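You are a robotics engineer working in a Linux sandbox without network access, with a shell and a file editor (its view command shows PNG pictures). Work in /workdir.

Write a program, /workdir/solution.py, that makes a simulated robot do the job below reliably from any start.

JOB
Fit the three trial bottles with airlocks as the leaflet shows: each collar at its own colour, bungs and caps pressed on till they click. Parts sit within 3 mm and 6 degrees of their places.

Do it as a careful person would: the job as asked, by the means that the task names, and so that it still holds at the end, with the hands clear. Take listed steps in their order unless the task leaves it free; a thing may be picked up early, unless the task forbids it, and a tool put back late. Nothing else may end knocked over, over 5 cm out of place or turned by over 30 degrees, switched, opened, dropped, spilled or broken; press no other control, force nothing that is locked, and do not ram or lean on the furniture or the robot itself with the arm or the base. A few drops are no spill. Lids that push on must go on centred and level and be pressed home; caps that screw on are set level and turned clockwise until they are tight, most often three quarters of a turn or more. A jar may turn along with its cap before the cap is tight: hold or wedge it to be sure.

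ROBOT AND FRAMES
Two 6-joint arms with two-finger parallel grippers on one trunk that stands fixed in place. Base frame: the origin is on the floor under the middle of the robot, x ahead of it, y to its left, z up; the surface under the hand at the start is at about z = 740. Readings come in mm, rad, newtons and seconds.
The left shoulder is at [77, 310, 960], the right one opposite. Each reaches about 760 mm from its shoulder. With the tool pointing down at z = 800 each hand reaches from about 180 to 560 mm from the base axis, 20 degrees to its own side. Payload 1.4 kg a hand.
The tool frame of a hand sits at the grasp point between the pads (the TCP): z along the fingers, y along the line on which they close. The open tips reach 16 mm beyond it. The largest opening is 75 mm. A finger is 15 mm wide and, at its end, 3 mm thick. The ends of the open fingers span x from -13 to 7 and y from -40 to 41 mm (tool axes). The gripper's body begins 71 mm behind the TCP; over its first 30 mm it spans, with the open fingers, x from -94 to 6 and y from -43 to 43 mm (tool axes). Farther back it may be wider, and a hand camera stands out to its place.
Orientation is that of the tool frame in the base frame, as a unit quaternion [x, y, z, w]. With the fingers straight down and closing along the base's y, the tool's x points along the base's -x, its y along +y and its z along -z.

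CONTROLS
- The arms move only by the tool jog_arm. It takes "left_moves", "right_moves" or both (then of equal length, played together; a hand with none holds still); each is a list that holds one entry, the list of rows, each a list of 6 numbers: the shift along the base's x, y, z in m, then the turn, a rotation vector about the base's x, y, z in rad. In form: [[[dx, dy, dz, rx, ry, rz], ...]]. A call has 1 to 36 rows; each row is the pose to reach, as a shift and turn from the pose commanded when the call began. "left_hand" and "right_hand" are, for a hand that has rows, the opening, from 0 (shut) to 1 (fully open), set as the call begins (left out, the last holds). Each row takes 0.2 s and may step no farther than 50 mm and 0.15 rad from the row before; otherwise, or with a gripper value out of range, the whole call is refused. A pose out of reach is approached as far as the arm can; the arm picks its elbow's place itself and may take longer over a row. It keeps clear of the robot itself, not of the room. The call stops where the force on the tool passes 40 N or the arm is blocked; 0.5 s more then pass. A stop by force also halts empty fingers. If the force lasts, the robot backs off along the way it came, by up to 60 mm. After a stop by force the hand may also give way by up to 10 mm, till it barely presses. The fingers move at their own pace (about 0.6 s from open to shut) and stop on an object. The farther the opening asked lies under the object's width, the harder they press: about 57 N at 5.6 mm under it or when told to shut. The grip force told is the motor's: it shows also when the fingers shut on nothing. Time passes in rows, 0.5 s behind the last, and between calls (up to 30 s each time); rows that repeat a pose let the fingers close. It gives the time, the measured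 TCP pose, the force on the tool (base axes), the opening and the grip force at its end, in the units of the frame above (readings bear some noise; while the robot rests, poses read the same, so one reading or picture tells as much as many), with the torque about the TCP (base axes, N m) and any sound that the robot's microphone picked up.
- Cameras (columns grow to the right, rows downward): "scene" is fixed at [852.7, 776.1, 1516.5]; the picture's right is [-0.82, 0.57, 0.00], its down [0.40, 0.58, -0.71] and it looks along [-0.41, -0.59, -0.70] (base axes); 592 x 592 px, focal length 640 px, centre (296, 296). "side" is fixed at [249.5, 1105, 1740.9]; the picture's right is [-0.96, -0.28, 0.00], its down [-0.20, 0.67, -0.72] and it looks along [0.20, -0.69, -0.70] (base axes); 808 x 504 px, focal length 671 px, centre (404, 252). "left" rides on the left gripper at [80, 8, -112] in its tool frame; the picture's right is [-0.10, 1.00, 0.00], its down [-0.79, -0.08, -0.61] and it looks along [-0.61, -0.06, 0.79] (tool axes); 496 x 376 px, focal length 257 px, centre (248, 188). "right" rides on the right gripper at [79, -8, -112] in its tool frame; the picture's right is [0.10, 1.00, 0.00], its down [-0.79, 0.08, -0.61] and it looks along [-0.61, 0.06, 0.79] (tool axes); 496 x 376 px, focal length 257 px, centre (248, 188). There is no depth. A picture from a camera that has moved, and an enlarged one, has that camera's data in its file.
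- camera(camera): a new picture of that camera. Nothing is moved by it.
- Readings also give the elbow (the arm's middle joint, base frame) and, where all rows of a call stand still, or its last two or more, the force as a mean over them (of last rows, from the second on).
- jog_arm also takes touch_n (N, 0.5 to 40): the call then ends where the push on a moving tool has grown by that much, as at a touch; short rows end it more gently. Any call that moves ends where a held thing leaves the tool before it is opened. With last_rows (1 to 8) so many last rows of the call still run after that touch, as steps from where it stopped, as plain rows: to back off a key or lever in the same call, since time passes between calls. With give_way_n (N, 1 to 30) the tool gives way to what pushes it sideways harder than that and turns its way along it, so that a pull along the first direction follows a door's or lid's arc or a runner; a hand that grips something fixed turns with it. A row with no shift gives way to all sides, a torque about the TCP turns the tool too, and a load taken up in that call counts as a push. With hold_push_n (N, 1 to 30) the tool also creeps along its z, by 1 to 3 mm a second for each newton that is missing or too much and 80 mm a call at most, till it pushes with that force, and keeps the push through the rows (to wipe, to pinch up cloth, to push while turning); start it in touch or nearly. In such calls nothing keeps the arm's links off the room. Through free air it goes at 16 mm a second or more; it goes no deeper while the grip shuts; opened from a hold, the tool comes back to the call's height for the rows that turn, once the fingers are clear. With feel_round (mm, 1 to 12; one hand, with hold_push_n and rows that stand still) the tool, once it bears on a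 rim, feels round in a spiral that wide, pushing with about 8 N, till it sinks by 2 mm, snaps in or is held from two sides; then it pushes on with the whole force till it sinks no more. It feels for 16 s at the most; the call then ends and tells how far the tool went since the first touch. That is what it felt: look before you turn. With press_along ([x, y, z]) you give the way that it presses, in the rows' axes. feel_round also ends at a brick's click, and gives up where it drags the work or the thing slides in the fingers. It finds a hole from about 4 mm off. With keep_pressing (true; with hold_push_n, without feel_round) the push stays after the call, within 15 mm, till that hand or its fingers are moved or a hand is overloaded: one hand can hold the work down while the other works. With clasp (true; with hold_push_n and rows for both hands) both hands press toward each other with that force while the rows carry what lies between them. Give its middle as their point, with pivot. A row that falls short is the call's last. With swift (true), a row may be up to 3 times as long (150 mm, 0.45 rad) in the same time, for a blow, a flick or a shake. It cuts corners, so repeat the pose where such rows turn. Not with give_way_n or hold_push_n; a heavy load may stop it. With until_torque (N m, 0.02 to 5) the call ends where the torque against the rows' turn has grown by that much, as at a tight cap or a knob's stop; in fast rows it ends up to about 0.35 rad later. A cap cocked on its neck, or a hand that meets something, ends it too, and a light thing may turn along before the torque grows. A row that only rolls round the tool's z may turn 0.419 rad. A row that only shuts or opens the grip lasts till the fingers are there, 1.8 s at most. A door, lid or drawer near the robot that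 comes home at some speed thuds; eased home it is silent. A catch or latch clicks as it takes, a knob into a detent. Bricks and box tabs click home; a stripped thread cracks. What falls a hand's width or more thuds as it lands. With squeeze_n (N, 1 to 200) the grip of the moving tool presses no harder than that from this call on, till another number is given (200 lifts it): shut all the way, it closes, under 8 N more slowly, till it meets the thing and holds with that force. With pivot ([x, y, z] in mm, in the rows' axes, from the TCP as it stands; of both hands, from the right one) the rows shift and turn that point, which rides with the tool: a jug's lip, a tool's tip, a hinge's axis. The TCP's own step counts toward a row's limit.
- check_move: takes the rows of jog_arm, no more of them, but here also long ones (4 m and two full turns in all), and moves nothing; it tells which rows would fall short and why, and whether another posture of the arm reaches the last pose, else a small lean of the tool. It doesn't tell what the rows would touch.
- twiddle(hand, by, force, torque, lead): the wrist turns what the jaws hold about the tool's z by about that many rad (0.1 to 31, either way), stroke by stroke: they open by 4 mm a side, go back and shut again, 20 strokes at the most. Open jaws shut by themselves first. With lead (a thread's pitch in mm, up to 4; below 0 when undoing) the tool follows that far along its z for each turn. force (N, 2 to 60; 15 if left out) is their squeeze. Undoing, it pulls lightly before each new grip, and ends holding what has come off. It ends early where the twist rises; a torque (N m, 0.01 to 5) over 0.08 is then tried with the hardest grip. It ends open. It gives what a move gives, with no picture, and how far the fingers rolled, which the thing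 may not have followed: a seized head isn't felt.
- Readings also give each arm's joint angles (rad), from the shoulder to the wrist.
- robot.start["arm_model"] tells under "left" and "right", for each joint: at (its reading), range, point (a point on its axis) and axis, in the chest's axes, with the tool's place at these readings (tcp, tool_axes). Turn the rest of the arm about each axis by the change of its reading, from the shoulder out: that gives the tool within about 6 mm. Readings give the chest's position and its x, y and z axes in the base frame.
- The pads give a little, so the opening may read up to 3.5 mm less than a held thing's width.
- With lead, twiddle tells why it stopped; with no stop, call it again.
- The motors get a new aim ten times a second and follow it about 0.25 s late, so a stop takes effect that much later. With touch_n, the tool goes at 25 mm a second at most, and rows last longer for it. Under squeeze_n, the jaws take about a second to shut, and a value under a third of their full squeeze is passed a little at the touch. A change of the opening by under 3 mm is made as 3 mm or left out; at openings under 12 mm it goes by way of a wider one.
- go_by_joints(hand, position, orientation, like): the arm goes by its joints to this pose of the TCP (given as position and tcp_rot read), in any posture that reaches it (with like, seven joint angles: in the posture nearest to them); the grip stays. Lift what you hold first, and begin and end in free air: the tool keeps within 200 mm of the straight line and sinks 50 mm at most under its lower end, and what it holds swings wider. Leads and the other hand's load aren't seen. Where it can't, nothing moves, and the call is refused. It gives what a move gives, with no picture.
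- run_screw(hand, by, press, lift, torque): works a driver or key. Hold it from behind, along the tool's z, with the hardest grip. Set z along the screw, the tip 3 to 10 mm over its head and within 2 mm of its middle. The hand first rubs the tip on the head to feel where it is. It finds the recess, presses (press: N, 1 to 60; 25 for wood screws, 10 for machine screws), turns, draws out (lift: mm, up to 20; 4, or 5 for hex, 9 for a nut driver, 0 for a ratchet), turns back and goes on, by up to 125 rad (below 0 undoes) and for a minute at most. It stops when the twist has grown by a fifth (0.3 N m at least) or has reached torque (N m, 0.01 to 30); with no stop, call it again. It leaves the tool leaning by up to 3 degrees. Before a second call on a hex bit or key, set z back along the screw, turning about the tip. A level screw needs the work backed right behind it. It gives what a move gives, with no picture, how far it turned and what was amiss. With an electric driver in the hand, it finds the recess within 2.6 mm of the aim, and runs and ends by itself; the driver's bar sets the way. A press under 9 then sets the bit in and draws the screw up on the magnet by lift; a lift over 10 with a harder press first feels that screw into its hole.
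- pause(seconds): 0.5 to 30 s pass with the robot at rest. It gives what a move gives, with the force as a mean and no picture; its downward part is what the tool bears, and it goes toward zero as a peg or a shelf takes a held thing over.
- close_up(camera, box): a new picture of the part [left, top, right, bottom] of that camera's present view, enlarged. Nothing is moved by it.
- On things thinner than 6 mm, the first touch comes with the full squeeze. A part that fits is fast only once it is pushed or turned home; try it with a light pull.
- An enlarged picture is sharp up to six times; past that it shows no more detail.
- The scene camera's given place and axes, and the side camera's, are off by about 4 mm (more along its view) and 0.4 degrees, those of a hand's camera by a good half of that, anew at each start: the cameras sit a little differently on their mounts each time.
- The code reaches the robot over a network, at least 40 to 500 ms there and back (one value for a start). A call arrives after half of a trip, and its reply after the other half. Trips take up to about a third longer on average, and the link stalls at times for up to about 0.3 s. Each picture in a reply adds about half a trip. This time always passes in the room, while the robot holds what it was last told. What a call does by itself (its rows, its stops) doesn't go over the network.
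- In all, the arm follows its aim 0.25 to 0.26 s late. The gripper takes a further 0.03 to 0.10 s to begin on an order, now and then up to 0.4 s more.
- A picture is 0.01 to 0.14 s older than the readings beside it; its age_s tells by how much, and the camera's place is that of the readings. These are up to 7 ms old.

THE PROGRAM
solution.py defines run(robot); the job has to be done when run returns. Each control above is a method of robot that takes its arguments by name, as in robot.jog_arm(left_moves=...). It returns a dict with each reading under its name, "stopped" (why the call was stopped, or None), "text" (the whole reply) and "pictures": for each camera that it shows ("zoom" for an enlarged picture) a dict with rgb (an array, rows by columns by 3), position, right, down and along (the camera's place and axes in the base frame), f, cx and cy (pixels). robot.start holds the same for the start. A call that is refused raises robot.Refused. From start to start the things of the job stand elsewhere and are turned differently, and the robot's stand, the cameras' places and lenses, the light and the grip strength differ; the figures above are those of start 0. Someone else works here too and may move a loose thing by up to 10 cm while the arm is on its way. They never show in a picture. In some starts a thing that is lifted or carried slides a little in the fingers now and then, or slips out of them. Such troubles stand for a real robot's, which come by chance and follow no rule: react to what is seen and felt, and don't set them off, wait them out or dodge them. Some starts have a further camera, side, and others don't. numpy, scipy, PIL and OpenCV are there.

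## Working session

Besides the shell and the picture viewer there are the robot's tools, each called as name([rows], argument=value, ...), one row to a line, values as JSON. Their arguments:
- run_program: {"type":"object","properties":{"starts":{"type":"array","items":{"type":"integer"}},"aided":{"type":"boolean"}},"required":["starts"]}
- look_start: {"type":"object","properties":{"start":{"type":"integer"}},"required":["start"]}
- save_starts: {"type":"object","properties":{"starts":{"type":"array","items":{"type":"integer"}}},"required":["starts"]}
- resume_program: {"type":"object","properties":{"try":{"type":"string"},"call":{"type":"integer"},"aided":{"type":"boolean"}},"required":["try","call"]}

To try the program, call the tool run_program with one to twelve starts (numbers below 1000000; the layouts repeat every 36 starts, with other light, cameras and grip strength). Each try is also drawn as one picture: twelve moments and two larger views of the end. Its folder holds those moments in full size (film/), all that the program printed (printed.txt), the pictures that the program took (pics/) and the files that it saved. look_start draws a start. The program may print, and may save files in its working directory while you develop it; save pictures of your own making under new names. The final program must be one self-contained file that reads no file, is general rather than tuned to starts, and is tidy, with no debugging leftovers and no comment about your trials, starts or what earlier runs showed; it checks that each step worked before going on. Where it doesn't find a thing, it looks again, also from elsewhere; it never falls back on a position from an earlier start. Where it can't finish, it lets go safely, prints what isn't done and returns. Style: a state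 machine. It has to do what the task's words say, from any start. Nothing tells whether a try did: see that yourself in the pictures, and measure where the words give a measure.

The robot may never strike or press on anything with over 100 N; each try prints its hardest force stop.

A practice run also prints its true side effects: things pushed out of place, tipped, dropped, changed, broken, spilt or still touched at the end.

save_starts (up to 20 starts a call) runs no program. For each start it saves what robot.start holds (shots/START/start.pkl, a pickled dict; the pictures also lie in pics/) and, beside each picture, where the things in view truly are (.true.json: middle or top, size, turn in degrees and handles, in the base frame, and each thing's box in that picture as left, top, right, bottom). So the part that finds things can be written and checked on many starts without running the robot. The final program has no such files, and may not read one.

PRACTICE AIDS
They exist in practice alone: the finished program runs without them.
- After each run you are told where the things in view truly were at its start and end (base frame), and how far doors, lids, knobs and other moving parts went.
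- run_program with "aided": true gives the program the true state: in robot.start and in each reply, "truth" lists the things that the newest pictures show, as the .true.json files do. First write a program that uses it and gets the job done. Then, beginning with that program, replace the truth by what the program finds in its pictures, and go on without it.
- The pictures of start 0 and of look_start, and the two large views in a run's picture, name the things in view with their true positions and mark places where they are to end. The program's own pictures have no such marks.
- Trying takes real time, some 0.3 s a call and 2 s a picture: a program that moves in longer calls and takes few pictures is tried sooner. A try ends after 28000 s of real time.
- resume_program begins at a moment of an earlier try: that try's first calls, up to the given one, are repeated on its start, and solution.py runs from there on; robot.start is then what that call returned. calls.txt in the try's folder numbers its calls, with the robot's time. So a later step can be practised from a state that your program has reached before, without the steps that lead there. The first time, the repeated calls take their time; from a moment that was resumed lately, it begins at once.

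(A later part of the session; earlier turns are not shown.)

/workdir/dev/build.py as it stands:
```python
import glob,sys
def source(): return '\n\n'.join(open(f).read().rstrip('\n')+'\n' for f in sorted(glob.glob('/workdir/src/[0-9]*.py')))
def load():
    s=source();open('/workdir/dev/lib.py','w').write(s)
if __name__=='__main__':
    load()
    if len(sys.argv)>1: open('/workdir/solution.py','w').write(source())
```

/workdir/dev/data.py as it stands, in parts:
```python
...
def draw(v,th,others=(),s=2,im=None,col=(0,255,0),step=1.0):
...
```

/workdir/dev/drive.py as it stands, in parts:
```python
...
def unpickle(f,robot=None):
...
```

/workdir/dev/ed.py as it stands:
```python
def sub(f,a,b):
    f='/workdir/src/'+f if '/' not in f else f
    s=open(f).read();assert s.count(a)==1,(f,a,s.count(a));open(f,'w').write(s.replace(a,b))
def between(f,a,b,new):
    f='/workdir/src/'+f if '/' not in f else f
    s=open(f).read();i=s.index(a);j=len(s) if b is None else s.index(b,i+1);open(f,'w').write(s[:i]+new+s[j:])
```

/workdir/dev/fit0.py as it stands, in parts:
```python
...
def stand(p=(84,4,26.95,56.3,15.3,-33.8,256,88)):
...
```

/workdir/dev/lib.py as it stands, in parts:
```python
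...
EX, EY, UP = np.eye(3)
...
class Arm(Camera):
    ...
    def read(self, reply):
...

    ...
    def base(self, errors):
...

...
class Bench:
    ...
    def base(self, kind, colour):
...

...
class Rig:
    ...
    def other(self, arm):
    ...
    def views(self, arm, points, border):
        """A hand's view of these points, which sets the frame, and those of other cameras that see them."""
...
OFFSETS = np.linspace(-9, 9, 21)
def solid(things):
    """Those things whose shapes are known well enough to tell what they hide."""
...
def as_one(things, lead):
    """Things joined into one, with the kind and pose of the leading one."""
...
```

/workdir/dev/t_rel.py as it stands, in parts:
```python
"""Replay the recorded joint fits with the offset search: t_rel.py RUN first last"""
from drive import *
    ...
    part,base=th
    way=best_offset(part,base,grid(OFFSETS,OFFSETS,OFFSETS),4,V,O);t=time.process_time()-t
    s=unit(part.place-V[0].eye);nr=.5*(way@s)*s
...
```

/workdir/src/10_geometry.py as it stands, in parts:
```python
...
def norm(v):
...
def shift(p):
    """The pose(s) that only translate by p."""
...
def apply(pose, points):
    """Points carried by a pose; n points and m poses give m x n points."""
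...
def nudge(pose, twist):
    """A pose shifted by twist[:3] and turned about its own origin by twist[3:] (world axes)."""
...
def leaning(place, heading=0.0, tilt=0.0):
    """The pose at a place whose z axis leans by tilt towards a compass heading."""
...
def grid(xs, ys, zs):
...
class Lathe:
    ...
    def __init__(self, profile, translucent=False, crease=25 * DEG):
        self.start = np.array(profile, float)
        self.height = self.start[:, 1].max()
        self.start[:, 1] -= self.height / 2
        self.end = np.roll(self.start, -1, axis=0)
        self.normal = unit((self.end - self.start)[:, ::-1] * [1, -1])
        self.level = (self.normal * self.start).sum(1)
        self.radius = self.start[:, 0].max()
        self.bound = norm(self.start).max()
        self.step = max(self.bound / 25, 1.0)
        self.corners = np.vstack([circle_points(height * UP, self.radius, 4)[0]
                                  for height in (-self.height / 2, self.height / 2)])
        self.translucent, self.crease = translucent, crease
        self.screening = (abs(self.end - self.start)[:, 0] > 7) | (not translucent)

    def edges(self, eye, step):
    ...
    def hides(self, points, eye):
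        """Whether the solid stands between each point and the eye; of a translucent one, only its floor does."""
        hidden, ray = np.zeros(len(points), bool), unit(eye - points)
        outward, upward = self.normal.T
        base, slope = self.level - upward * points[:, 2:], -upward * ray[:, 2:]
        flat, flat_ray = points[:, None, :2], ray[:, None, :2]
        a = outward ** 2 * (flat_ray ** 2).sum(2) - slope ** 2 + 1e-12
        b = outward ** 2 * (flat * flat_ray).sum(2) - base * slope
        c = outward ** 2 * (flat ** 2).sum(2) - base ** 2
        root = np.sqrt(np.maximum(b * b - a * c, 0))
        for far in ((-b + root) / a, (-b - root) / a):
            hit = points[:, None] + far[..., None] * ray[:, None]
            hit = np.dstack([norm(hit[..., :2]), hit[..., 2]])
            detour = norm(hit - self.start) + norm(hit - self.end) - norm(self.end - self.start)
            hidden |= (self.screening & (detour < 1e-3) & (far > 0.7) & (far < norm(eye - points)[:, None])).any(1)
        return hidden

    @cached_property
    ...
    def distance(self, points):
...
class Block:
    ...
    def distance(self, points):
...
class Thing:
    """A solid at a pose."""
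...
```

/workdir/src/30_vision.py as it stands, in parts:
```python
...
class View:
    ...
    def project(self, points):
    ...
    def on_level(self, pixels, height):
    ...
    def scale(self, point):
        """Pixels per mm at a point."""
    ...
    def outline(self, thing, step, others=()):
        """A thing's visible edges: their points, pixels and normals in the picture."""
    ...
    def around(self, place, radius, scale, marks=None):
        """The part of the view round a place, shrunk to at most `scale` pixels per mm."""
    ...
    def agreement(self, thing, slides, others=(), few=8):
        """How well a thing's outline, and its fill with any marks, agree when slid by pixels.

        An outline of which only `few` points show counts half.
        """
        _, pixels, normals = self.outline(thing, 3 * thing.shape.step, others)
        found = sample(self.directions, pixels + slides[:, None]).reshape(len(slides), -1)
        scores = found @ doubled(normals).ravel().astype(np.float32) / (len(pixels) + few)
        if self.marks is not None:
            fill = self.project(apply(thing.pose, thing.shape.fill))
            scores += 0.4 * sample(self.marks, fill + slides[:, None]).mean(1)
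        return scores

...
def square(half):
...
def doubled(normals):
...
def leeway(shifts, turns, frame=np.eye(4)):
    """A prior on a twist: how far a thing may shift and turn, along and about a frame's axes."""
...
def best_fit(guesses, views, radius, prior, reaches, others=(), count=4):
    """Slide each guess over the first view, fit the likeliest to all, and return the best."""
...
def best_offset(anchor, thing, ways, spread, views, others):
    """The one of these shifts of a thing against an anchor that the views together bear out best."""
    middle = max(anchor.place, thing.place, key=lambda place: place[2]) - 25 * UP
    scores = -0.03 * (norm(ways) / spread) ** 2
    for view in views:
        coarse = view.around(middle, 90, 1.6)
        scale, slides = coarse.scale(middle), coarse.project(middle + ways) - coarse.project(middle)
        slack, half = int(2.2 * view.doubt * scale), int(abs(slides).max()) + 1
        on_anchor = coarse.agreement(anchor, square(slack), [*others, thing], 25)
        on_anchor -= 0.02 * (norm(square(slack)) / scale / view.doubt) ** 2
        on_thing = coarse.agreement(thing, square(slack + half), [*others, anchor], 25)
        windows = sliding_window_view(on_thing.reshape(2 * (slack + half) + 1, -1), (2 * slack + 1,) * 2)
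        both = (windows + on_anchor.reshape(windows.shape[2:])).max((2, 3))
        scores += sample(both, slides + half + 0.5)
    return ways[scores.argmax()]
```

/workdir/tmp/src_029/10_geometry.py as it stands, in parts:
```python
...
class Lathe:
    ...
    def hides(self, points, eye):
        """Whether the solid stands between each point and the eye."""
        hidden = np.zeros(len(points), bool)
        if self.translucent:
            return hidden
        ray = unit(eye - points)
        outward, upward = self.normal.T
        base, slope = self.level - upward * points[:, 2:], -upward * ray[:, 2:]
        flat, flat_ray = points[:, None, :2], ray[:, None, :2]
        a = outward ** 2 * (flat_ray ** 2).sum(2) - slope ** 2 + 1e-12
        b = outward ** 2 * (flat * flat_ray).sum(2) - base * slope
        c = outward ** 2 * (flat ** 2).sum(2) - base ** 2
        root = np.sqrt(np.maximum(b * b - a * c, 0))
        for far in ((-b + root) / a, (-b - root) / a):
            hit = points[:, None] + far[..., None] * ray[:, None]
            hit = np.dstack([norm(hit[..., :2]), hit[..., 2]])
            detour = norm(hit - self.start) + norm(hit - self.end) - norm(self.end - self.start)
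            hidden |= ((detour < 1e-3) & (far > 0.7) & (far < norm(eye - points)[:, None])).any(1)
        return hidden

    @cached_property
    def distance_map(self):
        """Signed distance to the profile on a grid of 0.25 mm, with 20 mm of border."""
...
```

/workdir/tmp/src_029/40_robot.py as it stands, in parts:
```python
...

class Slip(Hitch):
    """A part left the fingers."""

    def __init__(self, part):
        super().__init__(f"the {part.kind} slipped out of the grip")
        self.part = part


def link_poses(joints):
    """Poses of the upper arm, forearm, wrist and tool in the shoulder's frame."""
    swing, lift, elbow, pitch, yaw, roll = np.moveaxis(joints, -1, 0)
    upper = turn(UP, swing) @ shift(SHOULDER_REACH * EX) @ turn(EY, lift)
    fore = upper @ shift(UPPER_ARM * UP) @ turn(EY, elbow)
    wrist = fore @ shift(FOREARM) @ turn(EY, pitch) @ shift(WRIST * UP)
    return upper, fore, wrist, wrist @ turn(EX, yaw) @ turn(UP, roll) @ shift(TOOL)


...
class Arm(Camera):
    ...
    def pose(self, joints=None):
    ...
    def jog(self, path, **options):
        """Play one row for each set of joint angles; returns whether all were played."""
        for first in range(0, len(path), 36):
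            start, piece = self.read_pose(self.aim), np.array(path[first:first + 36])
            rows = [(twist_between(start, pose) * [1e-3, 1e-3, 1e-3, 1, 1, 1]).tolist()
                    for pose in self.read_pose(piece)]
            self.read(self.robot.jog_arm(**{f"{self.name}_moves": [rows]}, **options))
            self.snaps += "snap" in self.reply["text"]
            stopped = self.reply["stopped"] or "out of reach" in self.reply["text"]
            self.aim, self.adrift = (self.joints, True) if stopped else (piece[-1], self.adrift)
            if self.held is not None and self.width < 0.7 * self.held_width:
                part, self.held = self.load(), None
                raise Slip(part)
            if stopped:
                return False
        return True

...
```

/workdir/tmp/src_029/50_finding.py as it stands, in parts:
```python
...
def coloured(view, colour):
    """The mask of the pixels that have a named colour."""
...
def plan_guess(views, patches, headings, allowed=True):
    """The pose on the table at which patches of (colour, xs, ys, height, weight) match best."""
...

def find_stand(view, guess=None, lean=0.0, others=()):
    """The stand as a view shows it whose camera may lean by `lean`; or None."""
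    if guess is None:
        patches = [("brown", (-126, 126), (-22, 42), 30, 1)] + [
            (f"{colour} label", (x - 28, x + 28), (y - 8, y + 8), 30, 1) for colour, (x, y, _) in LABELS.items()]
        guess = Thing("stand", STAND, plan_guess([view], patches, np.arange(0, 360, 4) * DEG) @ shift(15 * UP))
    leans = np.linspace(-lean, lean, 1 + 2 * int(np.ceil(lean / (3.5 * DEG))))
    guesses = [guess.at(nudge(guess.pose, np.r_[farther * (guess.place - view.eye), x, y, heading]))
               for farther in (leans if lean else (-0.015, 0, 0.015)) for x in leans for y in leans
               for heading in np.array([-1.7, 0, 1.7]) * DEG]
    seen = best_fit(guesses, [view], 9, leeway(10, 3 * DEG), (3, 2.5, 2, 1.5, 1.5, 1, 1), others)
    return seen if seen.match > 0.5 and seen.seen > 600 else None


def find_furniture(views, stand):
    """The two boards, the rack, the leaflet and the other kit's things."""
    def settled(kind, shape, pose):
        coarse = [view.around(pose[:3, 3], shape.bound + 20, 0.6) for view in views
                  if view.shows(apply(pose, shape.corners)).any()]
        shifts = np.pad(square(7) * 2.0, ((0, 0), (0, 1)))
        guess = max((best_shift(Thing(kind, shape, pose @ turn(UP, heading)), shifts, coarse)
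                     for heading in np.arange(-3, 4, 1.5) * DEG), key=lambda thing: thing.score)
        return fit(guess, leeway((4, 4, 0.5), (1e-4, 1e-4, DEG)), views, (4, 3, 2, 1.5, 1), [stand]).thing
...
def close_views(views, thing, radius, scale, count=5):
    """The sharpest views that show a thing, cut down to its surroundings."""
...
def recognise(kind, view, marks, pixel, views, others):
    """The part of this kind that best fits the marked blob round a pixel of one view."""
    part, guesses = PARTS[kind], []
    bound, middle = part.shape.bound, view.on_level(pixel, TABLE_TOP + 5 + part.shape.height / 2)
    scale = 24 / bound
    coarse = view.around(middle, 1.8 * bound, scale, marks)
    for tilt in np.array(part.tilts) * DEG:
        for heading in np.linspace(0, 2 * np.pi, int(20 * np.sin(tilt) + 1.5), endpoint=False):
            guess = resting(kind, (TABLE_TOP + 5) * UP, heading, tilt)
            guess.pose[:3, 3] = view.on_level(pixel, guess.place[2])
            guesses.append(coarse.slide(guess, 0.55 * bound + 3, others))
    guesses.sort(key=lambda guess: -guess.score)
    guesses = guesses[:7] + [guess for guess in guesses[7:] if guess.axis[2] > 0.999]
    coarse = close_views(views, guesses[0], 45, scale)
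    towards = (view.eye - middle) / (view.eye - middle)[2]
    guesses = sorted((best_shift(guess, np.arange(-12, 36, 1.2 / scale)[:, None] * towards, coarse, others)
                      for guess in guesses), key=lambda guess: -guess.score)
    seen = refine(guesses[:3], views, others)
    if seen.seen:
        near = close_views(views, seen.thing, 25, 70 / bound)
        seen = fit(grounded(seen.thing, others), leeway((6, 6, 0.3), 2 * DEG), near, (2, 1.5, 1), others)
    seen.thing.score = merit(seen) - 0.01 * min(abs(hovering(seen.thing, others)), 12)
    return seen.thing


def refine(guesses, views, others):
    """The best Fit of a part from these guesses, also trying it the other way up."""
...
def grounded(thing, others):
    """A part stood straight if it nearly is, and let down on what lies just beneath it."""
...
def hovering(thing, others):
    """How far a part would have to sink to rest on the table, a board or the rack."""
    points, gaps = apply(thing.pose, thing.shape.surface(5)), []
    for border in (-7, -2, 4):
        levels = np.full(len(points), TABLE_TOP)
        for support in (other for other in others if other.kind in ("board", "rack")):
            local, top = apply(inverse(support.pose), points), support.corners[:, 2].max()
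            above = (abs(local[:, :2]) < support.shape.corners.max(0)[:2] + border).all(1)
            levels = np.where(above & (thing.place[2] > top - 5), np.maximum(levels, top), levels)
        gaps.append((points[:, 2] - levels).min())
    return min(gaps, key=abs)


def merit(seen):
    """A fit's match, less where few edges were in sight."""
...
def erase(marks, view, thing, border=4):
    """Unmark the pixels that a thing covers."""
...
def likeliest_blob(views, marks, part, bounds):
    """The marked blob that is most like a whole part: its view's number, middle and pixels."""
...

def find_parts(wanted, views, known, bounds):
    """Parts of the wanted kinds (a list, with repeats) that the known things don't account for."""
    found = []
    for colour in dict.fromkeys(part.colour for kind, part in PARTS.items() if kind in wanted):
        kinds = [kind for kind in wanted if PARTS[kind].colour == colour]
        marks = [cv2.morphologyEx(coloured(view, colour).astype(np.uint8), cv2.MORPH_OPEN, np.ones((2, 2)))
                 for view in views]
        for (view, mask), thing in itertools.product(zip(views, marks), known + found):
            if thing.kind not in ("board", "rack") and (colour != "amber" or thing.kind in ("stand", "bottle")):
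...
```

```bash
cd /workdir/dev; cat > t_x.py <<'E'
from drive import *
import glob
for n in (524,527,530,533,549,555):
    th,F,V,O=unpickle(glob.glob('/workdir/runs/029_start1/ov/%04d*.pkl'%n)[0]);part,base=th
    print(n,base.place)
    for v in V:
        c=v.around(part.place-25*UP,90,1.6);s=c.scale(part.place-25*UP);sl=square(int(22*s))
        a=c.agreement(part,sl,[*O,base],25);b=c.agreement(base,sl,[*O,part],25)
        print('   scale %.2f'%s,'part %.2f'%a.max(),sl[a.argmax()]/s,'at0 %.2f'%a[len(a)//2],'base %.2f'%b.max(),sl[b.argmax()]/s,'at0 %.2f'%b[len(a)//2],'n',len(c.outline(base,3*base.shape.step,[*O,part])[0]),v.doubt,c.size)
E
python3 t_x.py
```

```text
524 [596.9 206.8 849.8]
   scale 1.60 part 0.55 [1.9 0.6] at0 0.54 base 0.47 [-6.9 -1.9] at0 0.44 n 63 0.05 [141 107]
   scale 1.60 part 0.32 [-1.2  1.2] at0 0.12 base 0.47 [-0.6  1.9] at0 0.32 n 173 4.5 [277 210]
527 [598.7 204.5 849.9]
   scale 1.60 part 0.58 [1.2 1.2] at0 0.56 base 0.46 [-0.6 -1.2] at0 0.35 n 59 0.05 [148 112]
   scale 1.60 part 0.38 [-1.2 -0.6] at0 0.25 base 0.45 [21.2 -8.8] at0 0.26 n 171 4.5 [271 206]
530 [601.9 205.1 850.3]
   scale 1.60 part 0.57 [0. 0.] at0 0.57 base 0.42 [ 0.  -2.5] at0 0.33 n 56 0.05 [146 111]
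   scale 1.60 part 0.28 [-0.6  0.6] at0 0.20 base 0.44 [1.9 8.1] at0 0.27 n 168 4.5 [269 204]
533 [603.6 203.4 850.2]
   scale 1.60 part 0.53 [0.6 0. ] at0 0.50 base 0.43 [-6.2 -3.1] at0 0.40 n 51 0.05 [149 113]
   scale 1.60 part 0.29 [-1.2  0. ] at0 0.22 base 0.43 [2.5 8.1] at0 0.29 n 165 4.5 [265 201]
549 [602.5 202.5 850.4]
   scale 1.60 part 0.51 [-0.6  0.6] at0 0.50 base 0.44 [ 0.  -1.9] at0 0.41 n 56 0.05 [155 118]
   scale 1.60 part 0.34 [-2.5  0. ] at0 0.14 base 0.42 [1.9 9.4] at0 0.29 n 165 4.5 [267 202]
555 [595.6 206.6 849.8]
   scale 1.60 part 0.50 [ 0.  -0.6] at0 0.49 base 0.40 [-0.6  0. ] at0 0.40 n 51 0.05 [158 120]
   scale 1.60 part 0.39 [-1.9  0.6] at0 0.22 base 0.49 [-1.9  1.9] at0 0.34 n 171 4.5 [267 202]
```

```bash
cd /workdir/dev; cat > e.py <<'E'
from ed import *
G='10_geometry.py'
sub(G,'''        self.translucent, self.crease = translucent, crease
        self.screening = (abs(self.end - self.start)[:, 0] > 7) | (not translucent)
''','''        self.translucent, self.crease = translucent, crease
''')
sub(G,'''        """Whether the solid stands between each point and the eye; of a translucent one, only its floor does."""''',
'''        """Whether the solid stands between each point and the eye; a translucent one shows what is in it."""''')
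sub(G,'''            hidden |= (self.screening & (detour < 1e-3) & (far > 0.7) & (far < norm(eye - points)[:, None])).any(1)
        return hidden
''','''            hidden |= ((detour < 1e-3) & (far > 0.7) & (far < norm(eye - points)[:, None])).any(1)
        if self.translucent:
            hidden &= (norm(points[:, :2]) > self.radius) | (points[:, 2] < -self.height / 7)
        return hidden
''')
E
python3 e.py; python3 build.py; python3 - <<'E'
s=open('t_rel.py').read()
s=s.replace("    way=best_offset(part,base,grid(OFFSETS,OFFSETS,OFFSETS),4,V,O)","    col=[o for o in O if 'collar' in o.kind and norm((o.place-base.place)[:2])<10];cb=as_one([base]+col,base)\n    way=best_offset(part,cb,grid(OFFSETS,OFFSETS,OFFSETS),4,V,[o for o in O if o not in col])")
open('t_rel.py','w').write(s)
E
python3 t_rel.py 029_start1 505 578
```

```text
508 2 old 0.34 0.31 [-3.6  0.3 59.5] way [-1.8  1.8  0.9] new 0.39 0.41/542 [-0.7  0.4 59.9] 0.24s
511 2 old 0.29 0.33 [-1.1 -0.7 50.1] way [0.  0.  0.9] new 0.28 0.44/582 [ 3.1 -1.7 48.9] 0.17s
514 2 old 0.40 0.40 [ 4.8  0.2 55.7] way [0.  0.  0.9] new 0.40 0.51/695 [ 4.8  0.4 54.5] 0.17s
517 2 old 0.42 0.30 [-0.5 -0.8 45.1] way [-0.9  0.   0.9] new 0.36 0.42/574 [-0.4 -0.2 45.3] 0.21s
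520 2 old 0.41 0.32 [-1.8  0.9 39.4] way [0.9 0.9 0. ] new 0.45 0.36/560 [-1.9  0.8 39.4] 0.22s
524 2 old 0.43 0.40 [ 1.3 -2.5 52.5] way [0. 0. 0.] new 0.41 0.36/550 [-1.2 -1.4 53. ] 0.17s
527 2 old 0.42 0.22 [-1.8 -1.5 51.9] way [-1.8  2.7  0.9] new 0.42 0.50/606 [ 1.2 -0.5 50.7] 0.15s
530 2 old 0.48 0.22 [-2.  -3.2 52.4] way [-0.9  1.8  0.9] new 0.48 0.20/555 [-1.2 -2.6 51.8] 0.15s
533 2 old 0.45 0.22 [-0.9 -3.  51.1] way [-2.7  2.7  1.8] new 0.41 0.21/596 [ 0.2 -0.9 48.4] 0.15s
536 2 old 0.40 0.22 [-0.6 -0.3 47.1] way [-3.6  3.6  0. ] new 0.42 0.21/603 [ 2.5  1.7 46.4] 0.14s
539 2 old 0.43 0.32 [ 4.5  4.9 44.9] way [-0.9 -0.9  0. ] new 0.44 0.47/594 [ 3.5  5.5 44.8] 0.19s
543 2 old 0.36 0.39 [ 1.5  0.  48. ] way [-1.8 -0.9  0. ] new 0.40 0.42/618 [ 1.8  1.8 48.9] 0.17s
546 2 old 0.41 0.27 [-1.4 -1.4 52.7] way [ 0.   0.  -0.9] new 0.40 0.21/551 [-2.7 -2.7 53.5] 0.22s
549 2 old 0.41 0.23 [-2.3 -2.2 51.2] way [-1.8  1.8  0. ] new 0.41 0.20/551 [-1.2 -2.4 51.3] 0.16s
552 2 old 0.38 0.22 [-3.  -3.1 50.7] way [-3.6  1.8  0.9] new 0.41 0.21/589 [-3.3 -2.1 49.4] 0.17s
555 2 old 0.43 0.38 [ 5.3  8.4 53.1] way [0.  0.  0.9] new 0.42 0.47/599 [ 5.3  8.4 53.2] 0.16s
558 2 old 0.44 0.33 [-1.5  0.3 49.5] way [-0.9  1.8  0.9] new 0.42 0.47/592 [ 0.3 -0.9 49.1] 0.16s
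561 2 old 0.42 0.42 [ 0.4 -0.6 42. ] way [0.  0.9 0. ] new 0.46 0.47/609 [ 0.4 -0.6 42.1] 0.15s
565 2 old 0.42 0.29 [-2.1 -0.4 49.2] way [-0.9  1.8  0.9] new 0.42 0.47/583 [ 0.6 -0.8 49. ] 0.16s
568 2 old 0.40 0.39 [ 0.7 -0.9 50.6] way [0.  1.8 0. ] new 0.43 0.44/586 [ 1.  -0.9 50.2] 0.16s
571 2 old 0.44 0.34 [-1.1  1.  38.5] way [0.  1.8 0.9] new 0.44 0.49/590 [ 0.9 -0.5 37.2] 0.20s
574 2 old 0.43 0.30 [-0.4 -0.  31.5] way [0.  0.9 0.9] new 0.49 0.36/562 [-0.8  0.4 31.1] 0.17s
577 2 old 0.39 0.41 [ 0.1 -1.4 27.4] way [-1.8  0.9  0. ] new 0.41 0.49/621 [ 1.3 -1.4 27.9] 0.13s
```

```bash
cd /workdir/dev; cat > t_x.py <<'E'
from drive import *
import glob
ims=[]
for n in (533,549):
    th,F,V,O=unpickle(glob.glob('/workdir/runs/029_start1/ov/%04d*.pkl'%n)[0]);part,base=th
    col=[o for o in O if 'collar' in o.kind and norm((o.place-base.place)[:2])<10];cb=as_one([base]+col,base);O=[o for o in O if o not in col];row=[]
    for v in V:
        c=v.around(part.place-25*UP,90,1.6);s=c.scale(part.place-25*UP);sl=square(30)
        a=c.agreement(part,sl,[*O,cb],25);b=c.agreement(cb,sl,[*O,part],25)
        im=cv2.resize(draw(c,cb,[*O,part],2,step=3) if 0 else c.rgb,None,fx=2,fy=2)
        for t,o,cl in((cb,part,(255,0,255)),(part,cb,(0,255,0))):
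            for u in c.outline(t,3*t.shape.step,[*O,o])[1]: cv2.circle(im,(int(u[0]*2),int(u[1]*2)),1,cl,-1)
        im=cv2.resize(im,(400,300))[...,::-1]
        m=[cv2.resize(cv2.applyColorMap(np.clip(x.reshape(61,61)*400,0,255).astype('uint8'),cv2.COLORMAP_JET),(150,150),interpolation=0) for x in (a,b)]
        row.append(np.hstack([im,np.vstack(m)]))
    ims.append(np.hstack(row))
cv2.imwrite('/workdir/tmp/m.jpg',np.vstack(ims))
E
python3 t_x.py
```

```text
(no output)
```

View /workdir/tmp/m.jpg

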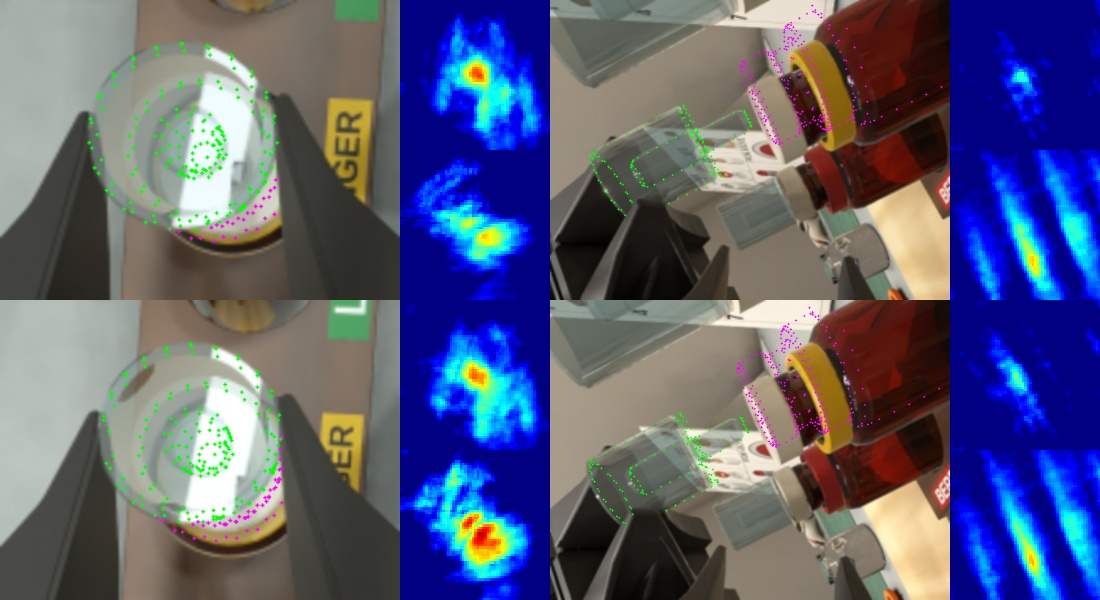

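```bash
cd /workdir/dev; cat > e.py <<'E'
from ed import *
V='30_vision.py'
sub(V,'''        scores = found @ doubled(normals).ravel().astype(np.float32) / (len(pixels) + few)
''','''        wanted = doubled(normals)
        weights = 1 / (1 + wanted @ wanted.sum(0) / (len(wanted) + few))
        scores = found @ (wanted * weights[:, None]).ravel().astype(np.float32) / (weights.sum() + few)
''')
sub(V,'An outline of which only `few` points show counts half.','Edges of a rare direction weigh more. An outline of which only `few` points show counts half.')
sub(V,'scores = -0.03 * (norm(ways) / spread) ** 2','scores = -0.02 * (norm(ways) / spread) ** 2')
E
python3 e.py; python3 build.py; python3 t_rel.py 029_start1 505 578 | cut -c1-110
```

```text
508 2 old 0.34 0.31 [-3.6  0.3 59.5] way [-1.8  1.8  0.9] new 0.39 0.41/542 [-0.7  0.4 59.9] 0.29s
511 2 old 0.29 0.33 [-1.1 -0.7 50.1] way [0.  0.  0.9] new 0.28 0.44/582 [ 3.1 -1.7 48.9] 0.20s
514 2 old 0.40 0.40 [ 4.8  0.2 55.7] way [0.  0.  0.9] new 0.40 0.51/695 [ 4.8  0.4 54.5] 0.22s
517 2 old 0.42 0.30 [-0.5 -0.8 45.1] way [-0.9  0.   0.9] new 0.41 0.44/591 [-0.   0.6 45.4] 0.19s
520 2 old 0.41 0.32 [-1.8  0.9 39.4] way [0.9 0.9 0. ] new 0.45 0.36/560 [-1.9  0.8 39.4] 0.26s
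524 2 old 0.43 0.40 [ 1.3 -2.5 52.5] way [0. 0. 0.] new 0.41 0.36/550 [-1.2 -1.4 53. ] 0.23s
527 2 old 0.42 0.22 [-1.8 -1.5 51.9] way [-1.8  2.7  0.9] new 0.42 0.50/606 [ 1.2 -0.5 50.7] 0.17s
530 2 old 0.48 0.22 [-2.  -3.2 52.4] way [-5.4  0.9  0.9] new 0.40 0.47/589 [ 1.4  2.2 51.4] 0.22s
533 2 old 0.45 0.22 [-0.9 -3.  51.1] way [-6.3  2.7  1.8] new 0.40 0.51/582 [ 3.1  5.3 49.4] 0.23s
536 2 old 0.40 0.22 [-0.6 -0.3 47.1] way [-7.2  4.5  0.9] new 0.37 0.49/597 [ 4.4  7.  46.9] 0.22s
539 2 old 0.43 0.32 [ 4.5  4.9 44.9] way [-0.9 -0.9  0. ] new 0.44 0.47/594 [ 3.5  5.5 44.8] 0.22s
543 2 old 0.36 0.39 [ 1.5  0.  48. ] way [-1.8 -0.9  0. ] new 0.41 0.49/617 [ 1.9  1.5 48.7] 0.20s
546 2 old 0.41 0.27 [-1.4 -1.4 52.7] way [-4.5  1.8  0. ] new 0.40 0.45/599 [-0.8  2.1 52.5] 0.25s
549 2 old 0.41 0.23 [-2.3 -2.2 51.2] way [-1.8  1.8  0. ] new 0.35 0.29/555 [-3.4 -0.8 51.5] 0.21s
552 2 old 0.38 0.22 [-3.  -3.1 50.7] way [-3.6  1.8  0.9] new 0.41 0.21/589 [-3.3 -2.1 49.4] 0.20s
555 2 old 0.43 0.38 [ 5.3  8.4 53.1] way [0.  0.  0.9] new 0.42 0.47/599 [ 5.3  8.4 53.2] 0.20s
558 2 old 0.44 0.33 [-1.5  0.3 49.5] way [-0.9  1.8  0.9] new 0.42 0.47/592 [ 0.3 -0.9 49.1] 0.20s
561 2 old 0.42 0.42 [ 0.4 -0.6 42. ] way [0.  0.9 0. ] new 0.46 0.47/608 [ 0.4 -0.6 42.1] 0.18s
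565 2 old 0.42 0.29 [-2.1 -0.4 49.2] way [-0.9  1.8  0.9] new 0.42 0.47/583 [ 0.6 -0.8 49. ] 0.17s
568 2 old 0.40 0.39 [ 0.7 -0.9 50.6] way [0.  1.8 0. ] new 0.43 0.44/586 [ 1.  -0.9 50.2] 0.17s
571 2 old 0.44 0.34 [-1.1  1.  38.5] way [-0.9  1.8  0.9] new 0.43 0.49/583 [ 0.9 -0.5 37.4] 0.22s
574 2 old 0.43 0.30 [-0.4 -0.  31.5] way [0.  0.9 0.9] new 0.39 0.48/581 [ 0.8 -0.6 30.9] 0.21s
577 2 old 0.39 0.41 [ 0.1 -1.4 27.4] way [-1.8  0.9  0. ] new 0.41 0.49/621 [ 1.3 -1.4 27.9] 0.20s
```

```bash
cd /workdir/dev; cat > e.py <<'E'
from ed import *
R='40_robot.py'
between(R,'class Slip(Hitch):','def link_poses','''class Lost(Hitch):
    """A part is not where it should be."""

    def __init__(self, part, how):
        super().__init__(f"the {part.kind} {how}")
        self.part = part


''')
sub(R,'raise Slip(part)','raise Lost(part, "slipped out of the grip")')

F='50_finding.py'
between(F,'def find_stand(','def find_furniture','''def find_stand(view, guess=None, lean=0.0, carried=()):
    """The stand's Fit in a view whose camera may lean by `lean`, or None. `carried` is in its frame."""
    if guess is None:
        patches = [("brown", (-126, 126), (-22, 42), 30, 1)] + [
            (f"{colour} label", (x - 28, x + 28), (y - 8, y + 8), 30, 1) for colour, (x, y, _) in LABELS.items()]
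        guess = Thing("stand", STAND, plan_guess([view], patches, np.arange(0, 360, 4) * DEG) @ shift(15 * UP))
    leans = np.linspace(-lean, lean, 1 + 2 * int(np.ceil(lean / (3.5 * DEG))))
    guesses = [guess.at(nudge(guess.pose, np.r_[farther * (guess.place - view.eye), x, y, heading]))
               for farther in (leans if lean else (-0.015, 0, 0.015)) for x in leans for y in leans
               for heading in np.array([-1.7, 0, 1.7]) * DEG]
    others = [thing.at(guess.pose @ thing.pose) for thing in carried]
    seen = best_fit(guesses, [view], 9, leeway(10, 3 * DEG), (3, 2.5, 2, 1.5, 1.5, 1, 1), others)
    return seen if seen.match > 0.5 and seen.seen > 600 else None


def on_table(stand, view):
    """The stand set level on the table, where a view shows its top."""
    top = view.on_level(view.project(apply(stand.pose, 15 * UP)), TABLE_TOP + 30)
    return stand.at(leaning(top - 15 * UP, np.arctan2(stand.pose[1, 0], stand.pose[0, 0])))


''')
sub(F,'''    seen = refine(guesses[:3], views, others)
    if seen.seen:
        near = close_views(views, seen.thing, 25, 70 / bound)
        seen = fit(grounded(seen.thing, others), leeway((6, 6, 0.3), 2 * DEG), near, (2, 1.5, 1), others)
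    seen.thing.score = merit(seen) - 0.01 * min(abs(hovering(seen.thing, others)), 12)
    return seen.thing
''','''    thing = laid_down(guesses[:3], views, others)
    thing.score -= 0.01 * min(abs(hovering(thing, others)), 12)
    return thing


def laid_down(guesses, views, others):
    """The part that fits best from these guesses, resting on what is beneath it, and scored."""
    seen = refine(guesses, views, others)
    near = close_views(views, seen.thing, 25, 70 / seen.thing.shape.bound)
    if near:
        seen = fit(grounded(seen.thing, others), leeway((6, 6, 0.3), 2 * DEG), near, (2, 1.5, 1), others)
    return Thing(seen.thing.kind, seen.thing.shape, seen.thing.pose, merit(seen))
''')
sub(F,'rest on the table, a board or the rack.','rest on the table, a board, the rack or the stand.')
sub(F,'if other.kind in ("board", "rack")):\n            local','if other.kind in ("board", "rack", "stand")):\n            local')
between(F,'def find_parts(',None,'''def find_parts(wanted, views, known, bounds, hints=()):
    """Parts of the wanted kinds (a list, with repeats) that the known things don't account for.

    The hints are tried first, then the coloured blobs. Doubtful finds make up what is missing.
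    """
    wanted, found, doubtful = list(wanted), [], []

    def take(thing, least):
        new = thing.kind in wanted and thing.score > least and all(other.distance(thing.place) > 4 for other in found)
        if new:
            found.append(thing)
            wanted.remove(thing.kind)
        return new

    for hint in hints:
        take(laid_down([hint], views, solid(known + found)), PARTS[hint.kind].sure)
    for colour in dict.fromkeys(part.colour for kind, part in PARTS.items() if kind in wanted):
        marks = [cv2.morphologyEx(coloured(view, colour).astype(np.uint8), cv2.MORPH_OPEN, np.ones((2, 2)))
                 for view in views]
        for (view, mask), thing in itertools.product(zip(views, marks), known + found):
            if thing.kind not in ("board", "rack") and (colour != "amber" or thing.kind in ("stand", "bottle")):
                erase(mask, view, thing)
        for _ in range(4 * sum(PARTS[kind].colour == colour for kind in wanted) + 3):
            kinds = [kind for kind in dict.fromkeys(wanted) if PARTS[kind].colour == colour]
            blob = likeliest_blob(views, marks, PARTS[kinds[0]], bounds) if kinds else None
            if blob is None:
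                break
            k, pixel, pixels = blob
            thing = max((recognise(kind, views[k], marks[k], pixel, views, solid(known + found)) for kind in kinds),
                        key=lambda thing: thing.score)
            if take(thing, PARTS[thing.kind].sure):
                for view, mask in zip(views, marks):
                    erase(mask, view, thing)
            else:
                doubtful.append(thing)
            if thing not in found or marks[k][pixels].mean() > 0.7:
                marks[k][pixels] = 0
    for thing in sorted(doubtful, key=lambda thing: -thing.score):
        take(thing, 0.5 * PARTS[thing.kind].sure)
    return found
''')
E
python3 e.py; grep -n "def solid" -A4 ../src/*.py
```

```text
../src/75_looking.py:8:def solid(things):
../src/75_looking.py-9-    """Those things whose shapes are known well enough to tell what they hide."""
../src/75_looking.py-10-    return [thing for thing in things if thing.kind != "kit"]
../src/75_looking.py-11-
../src/75_looking.py-12-
```

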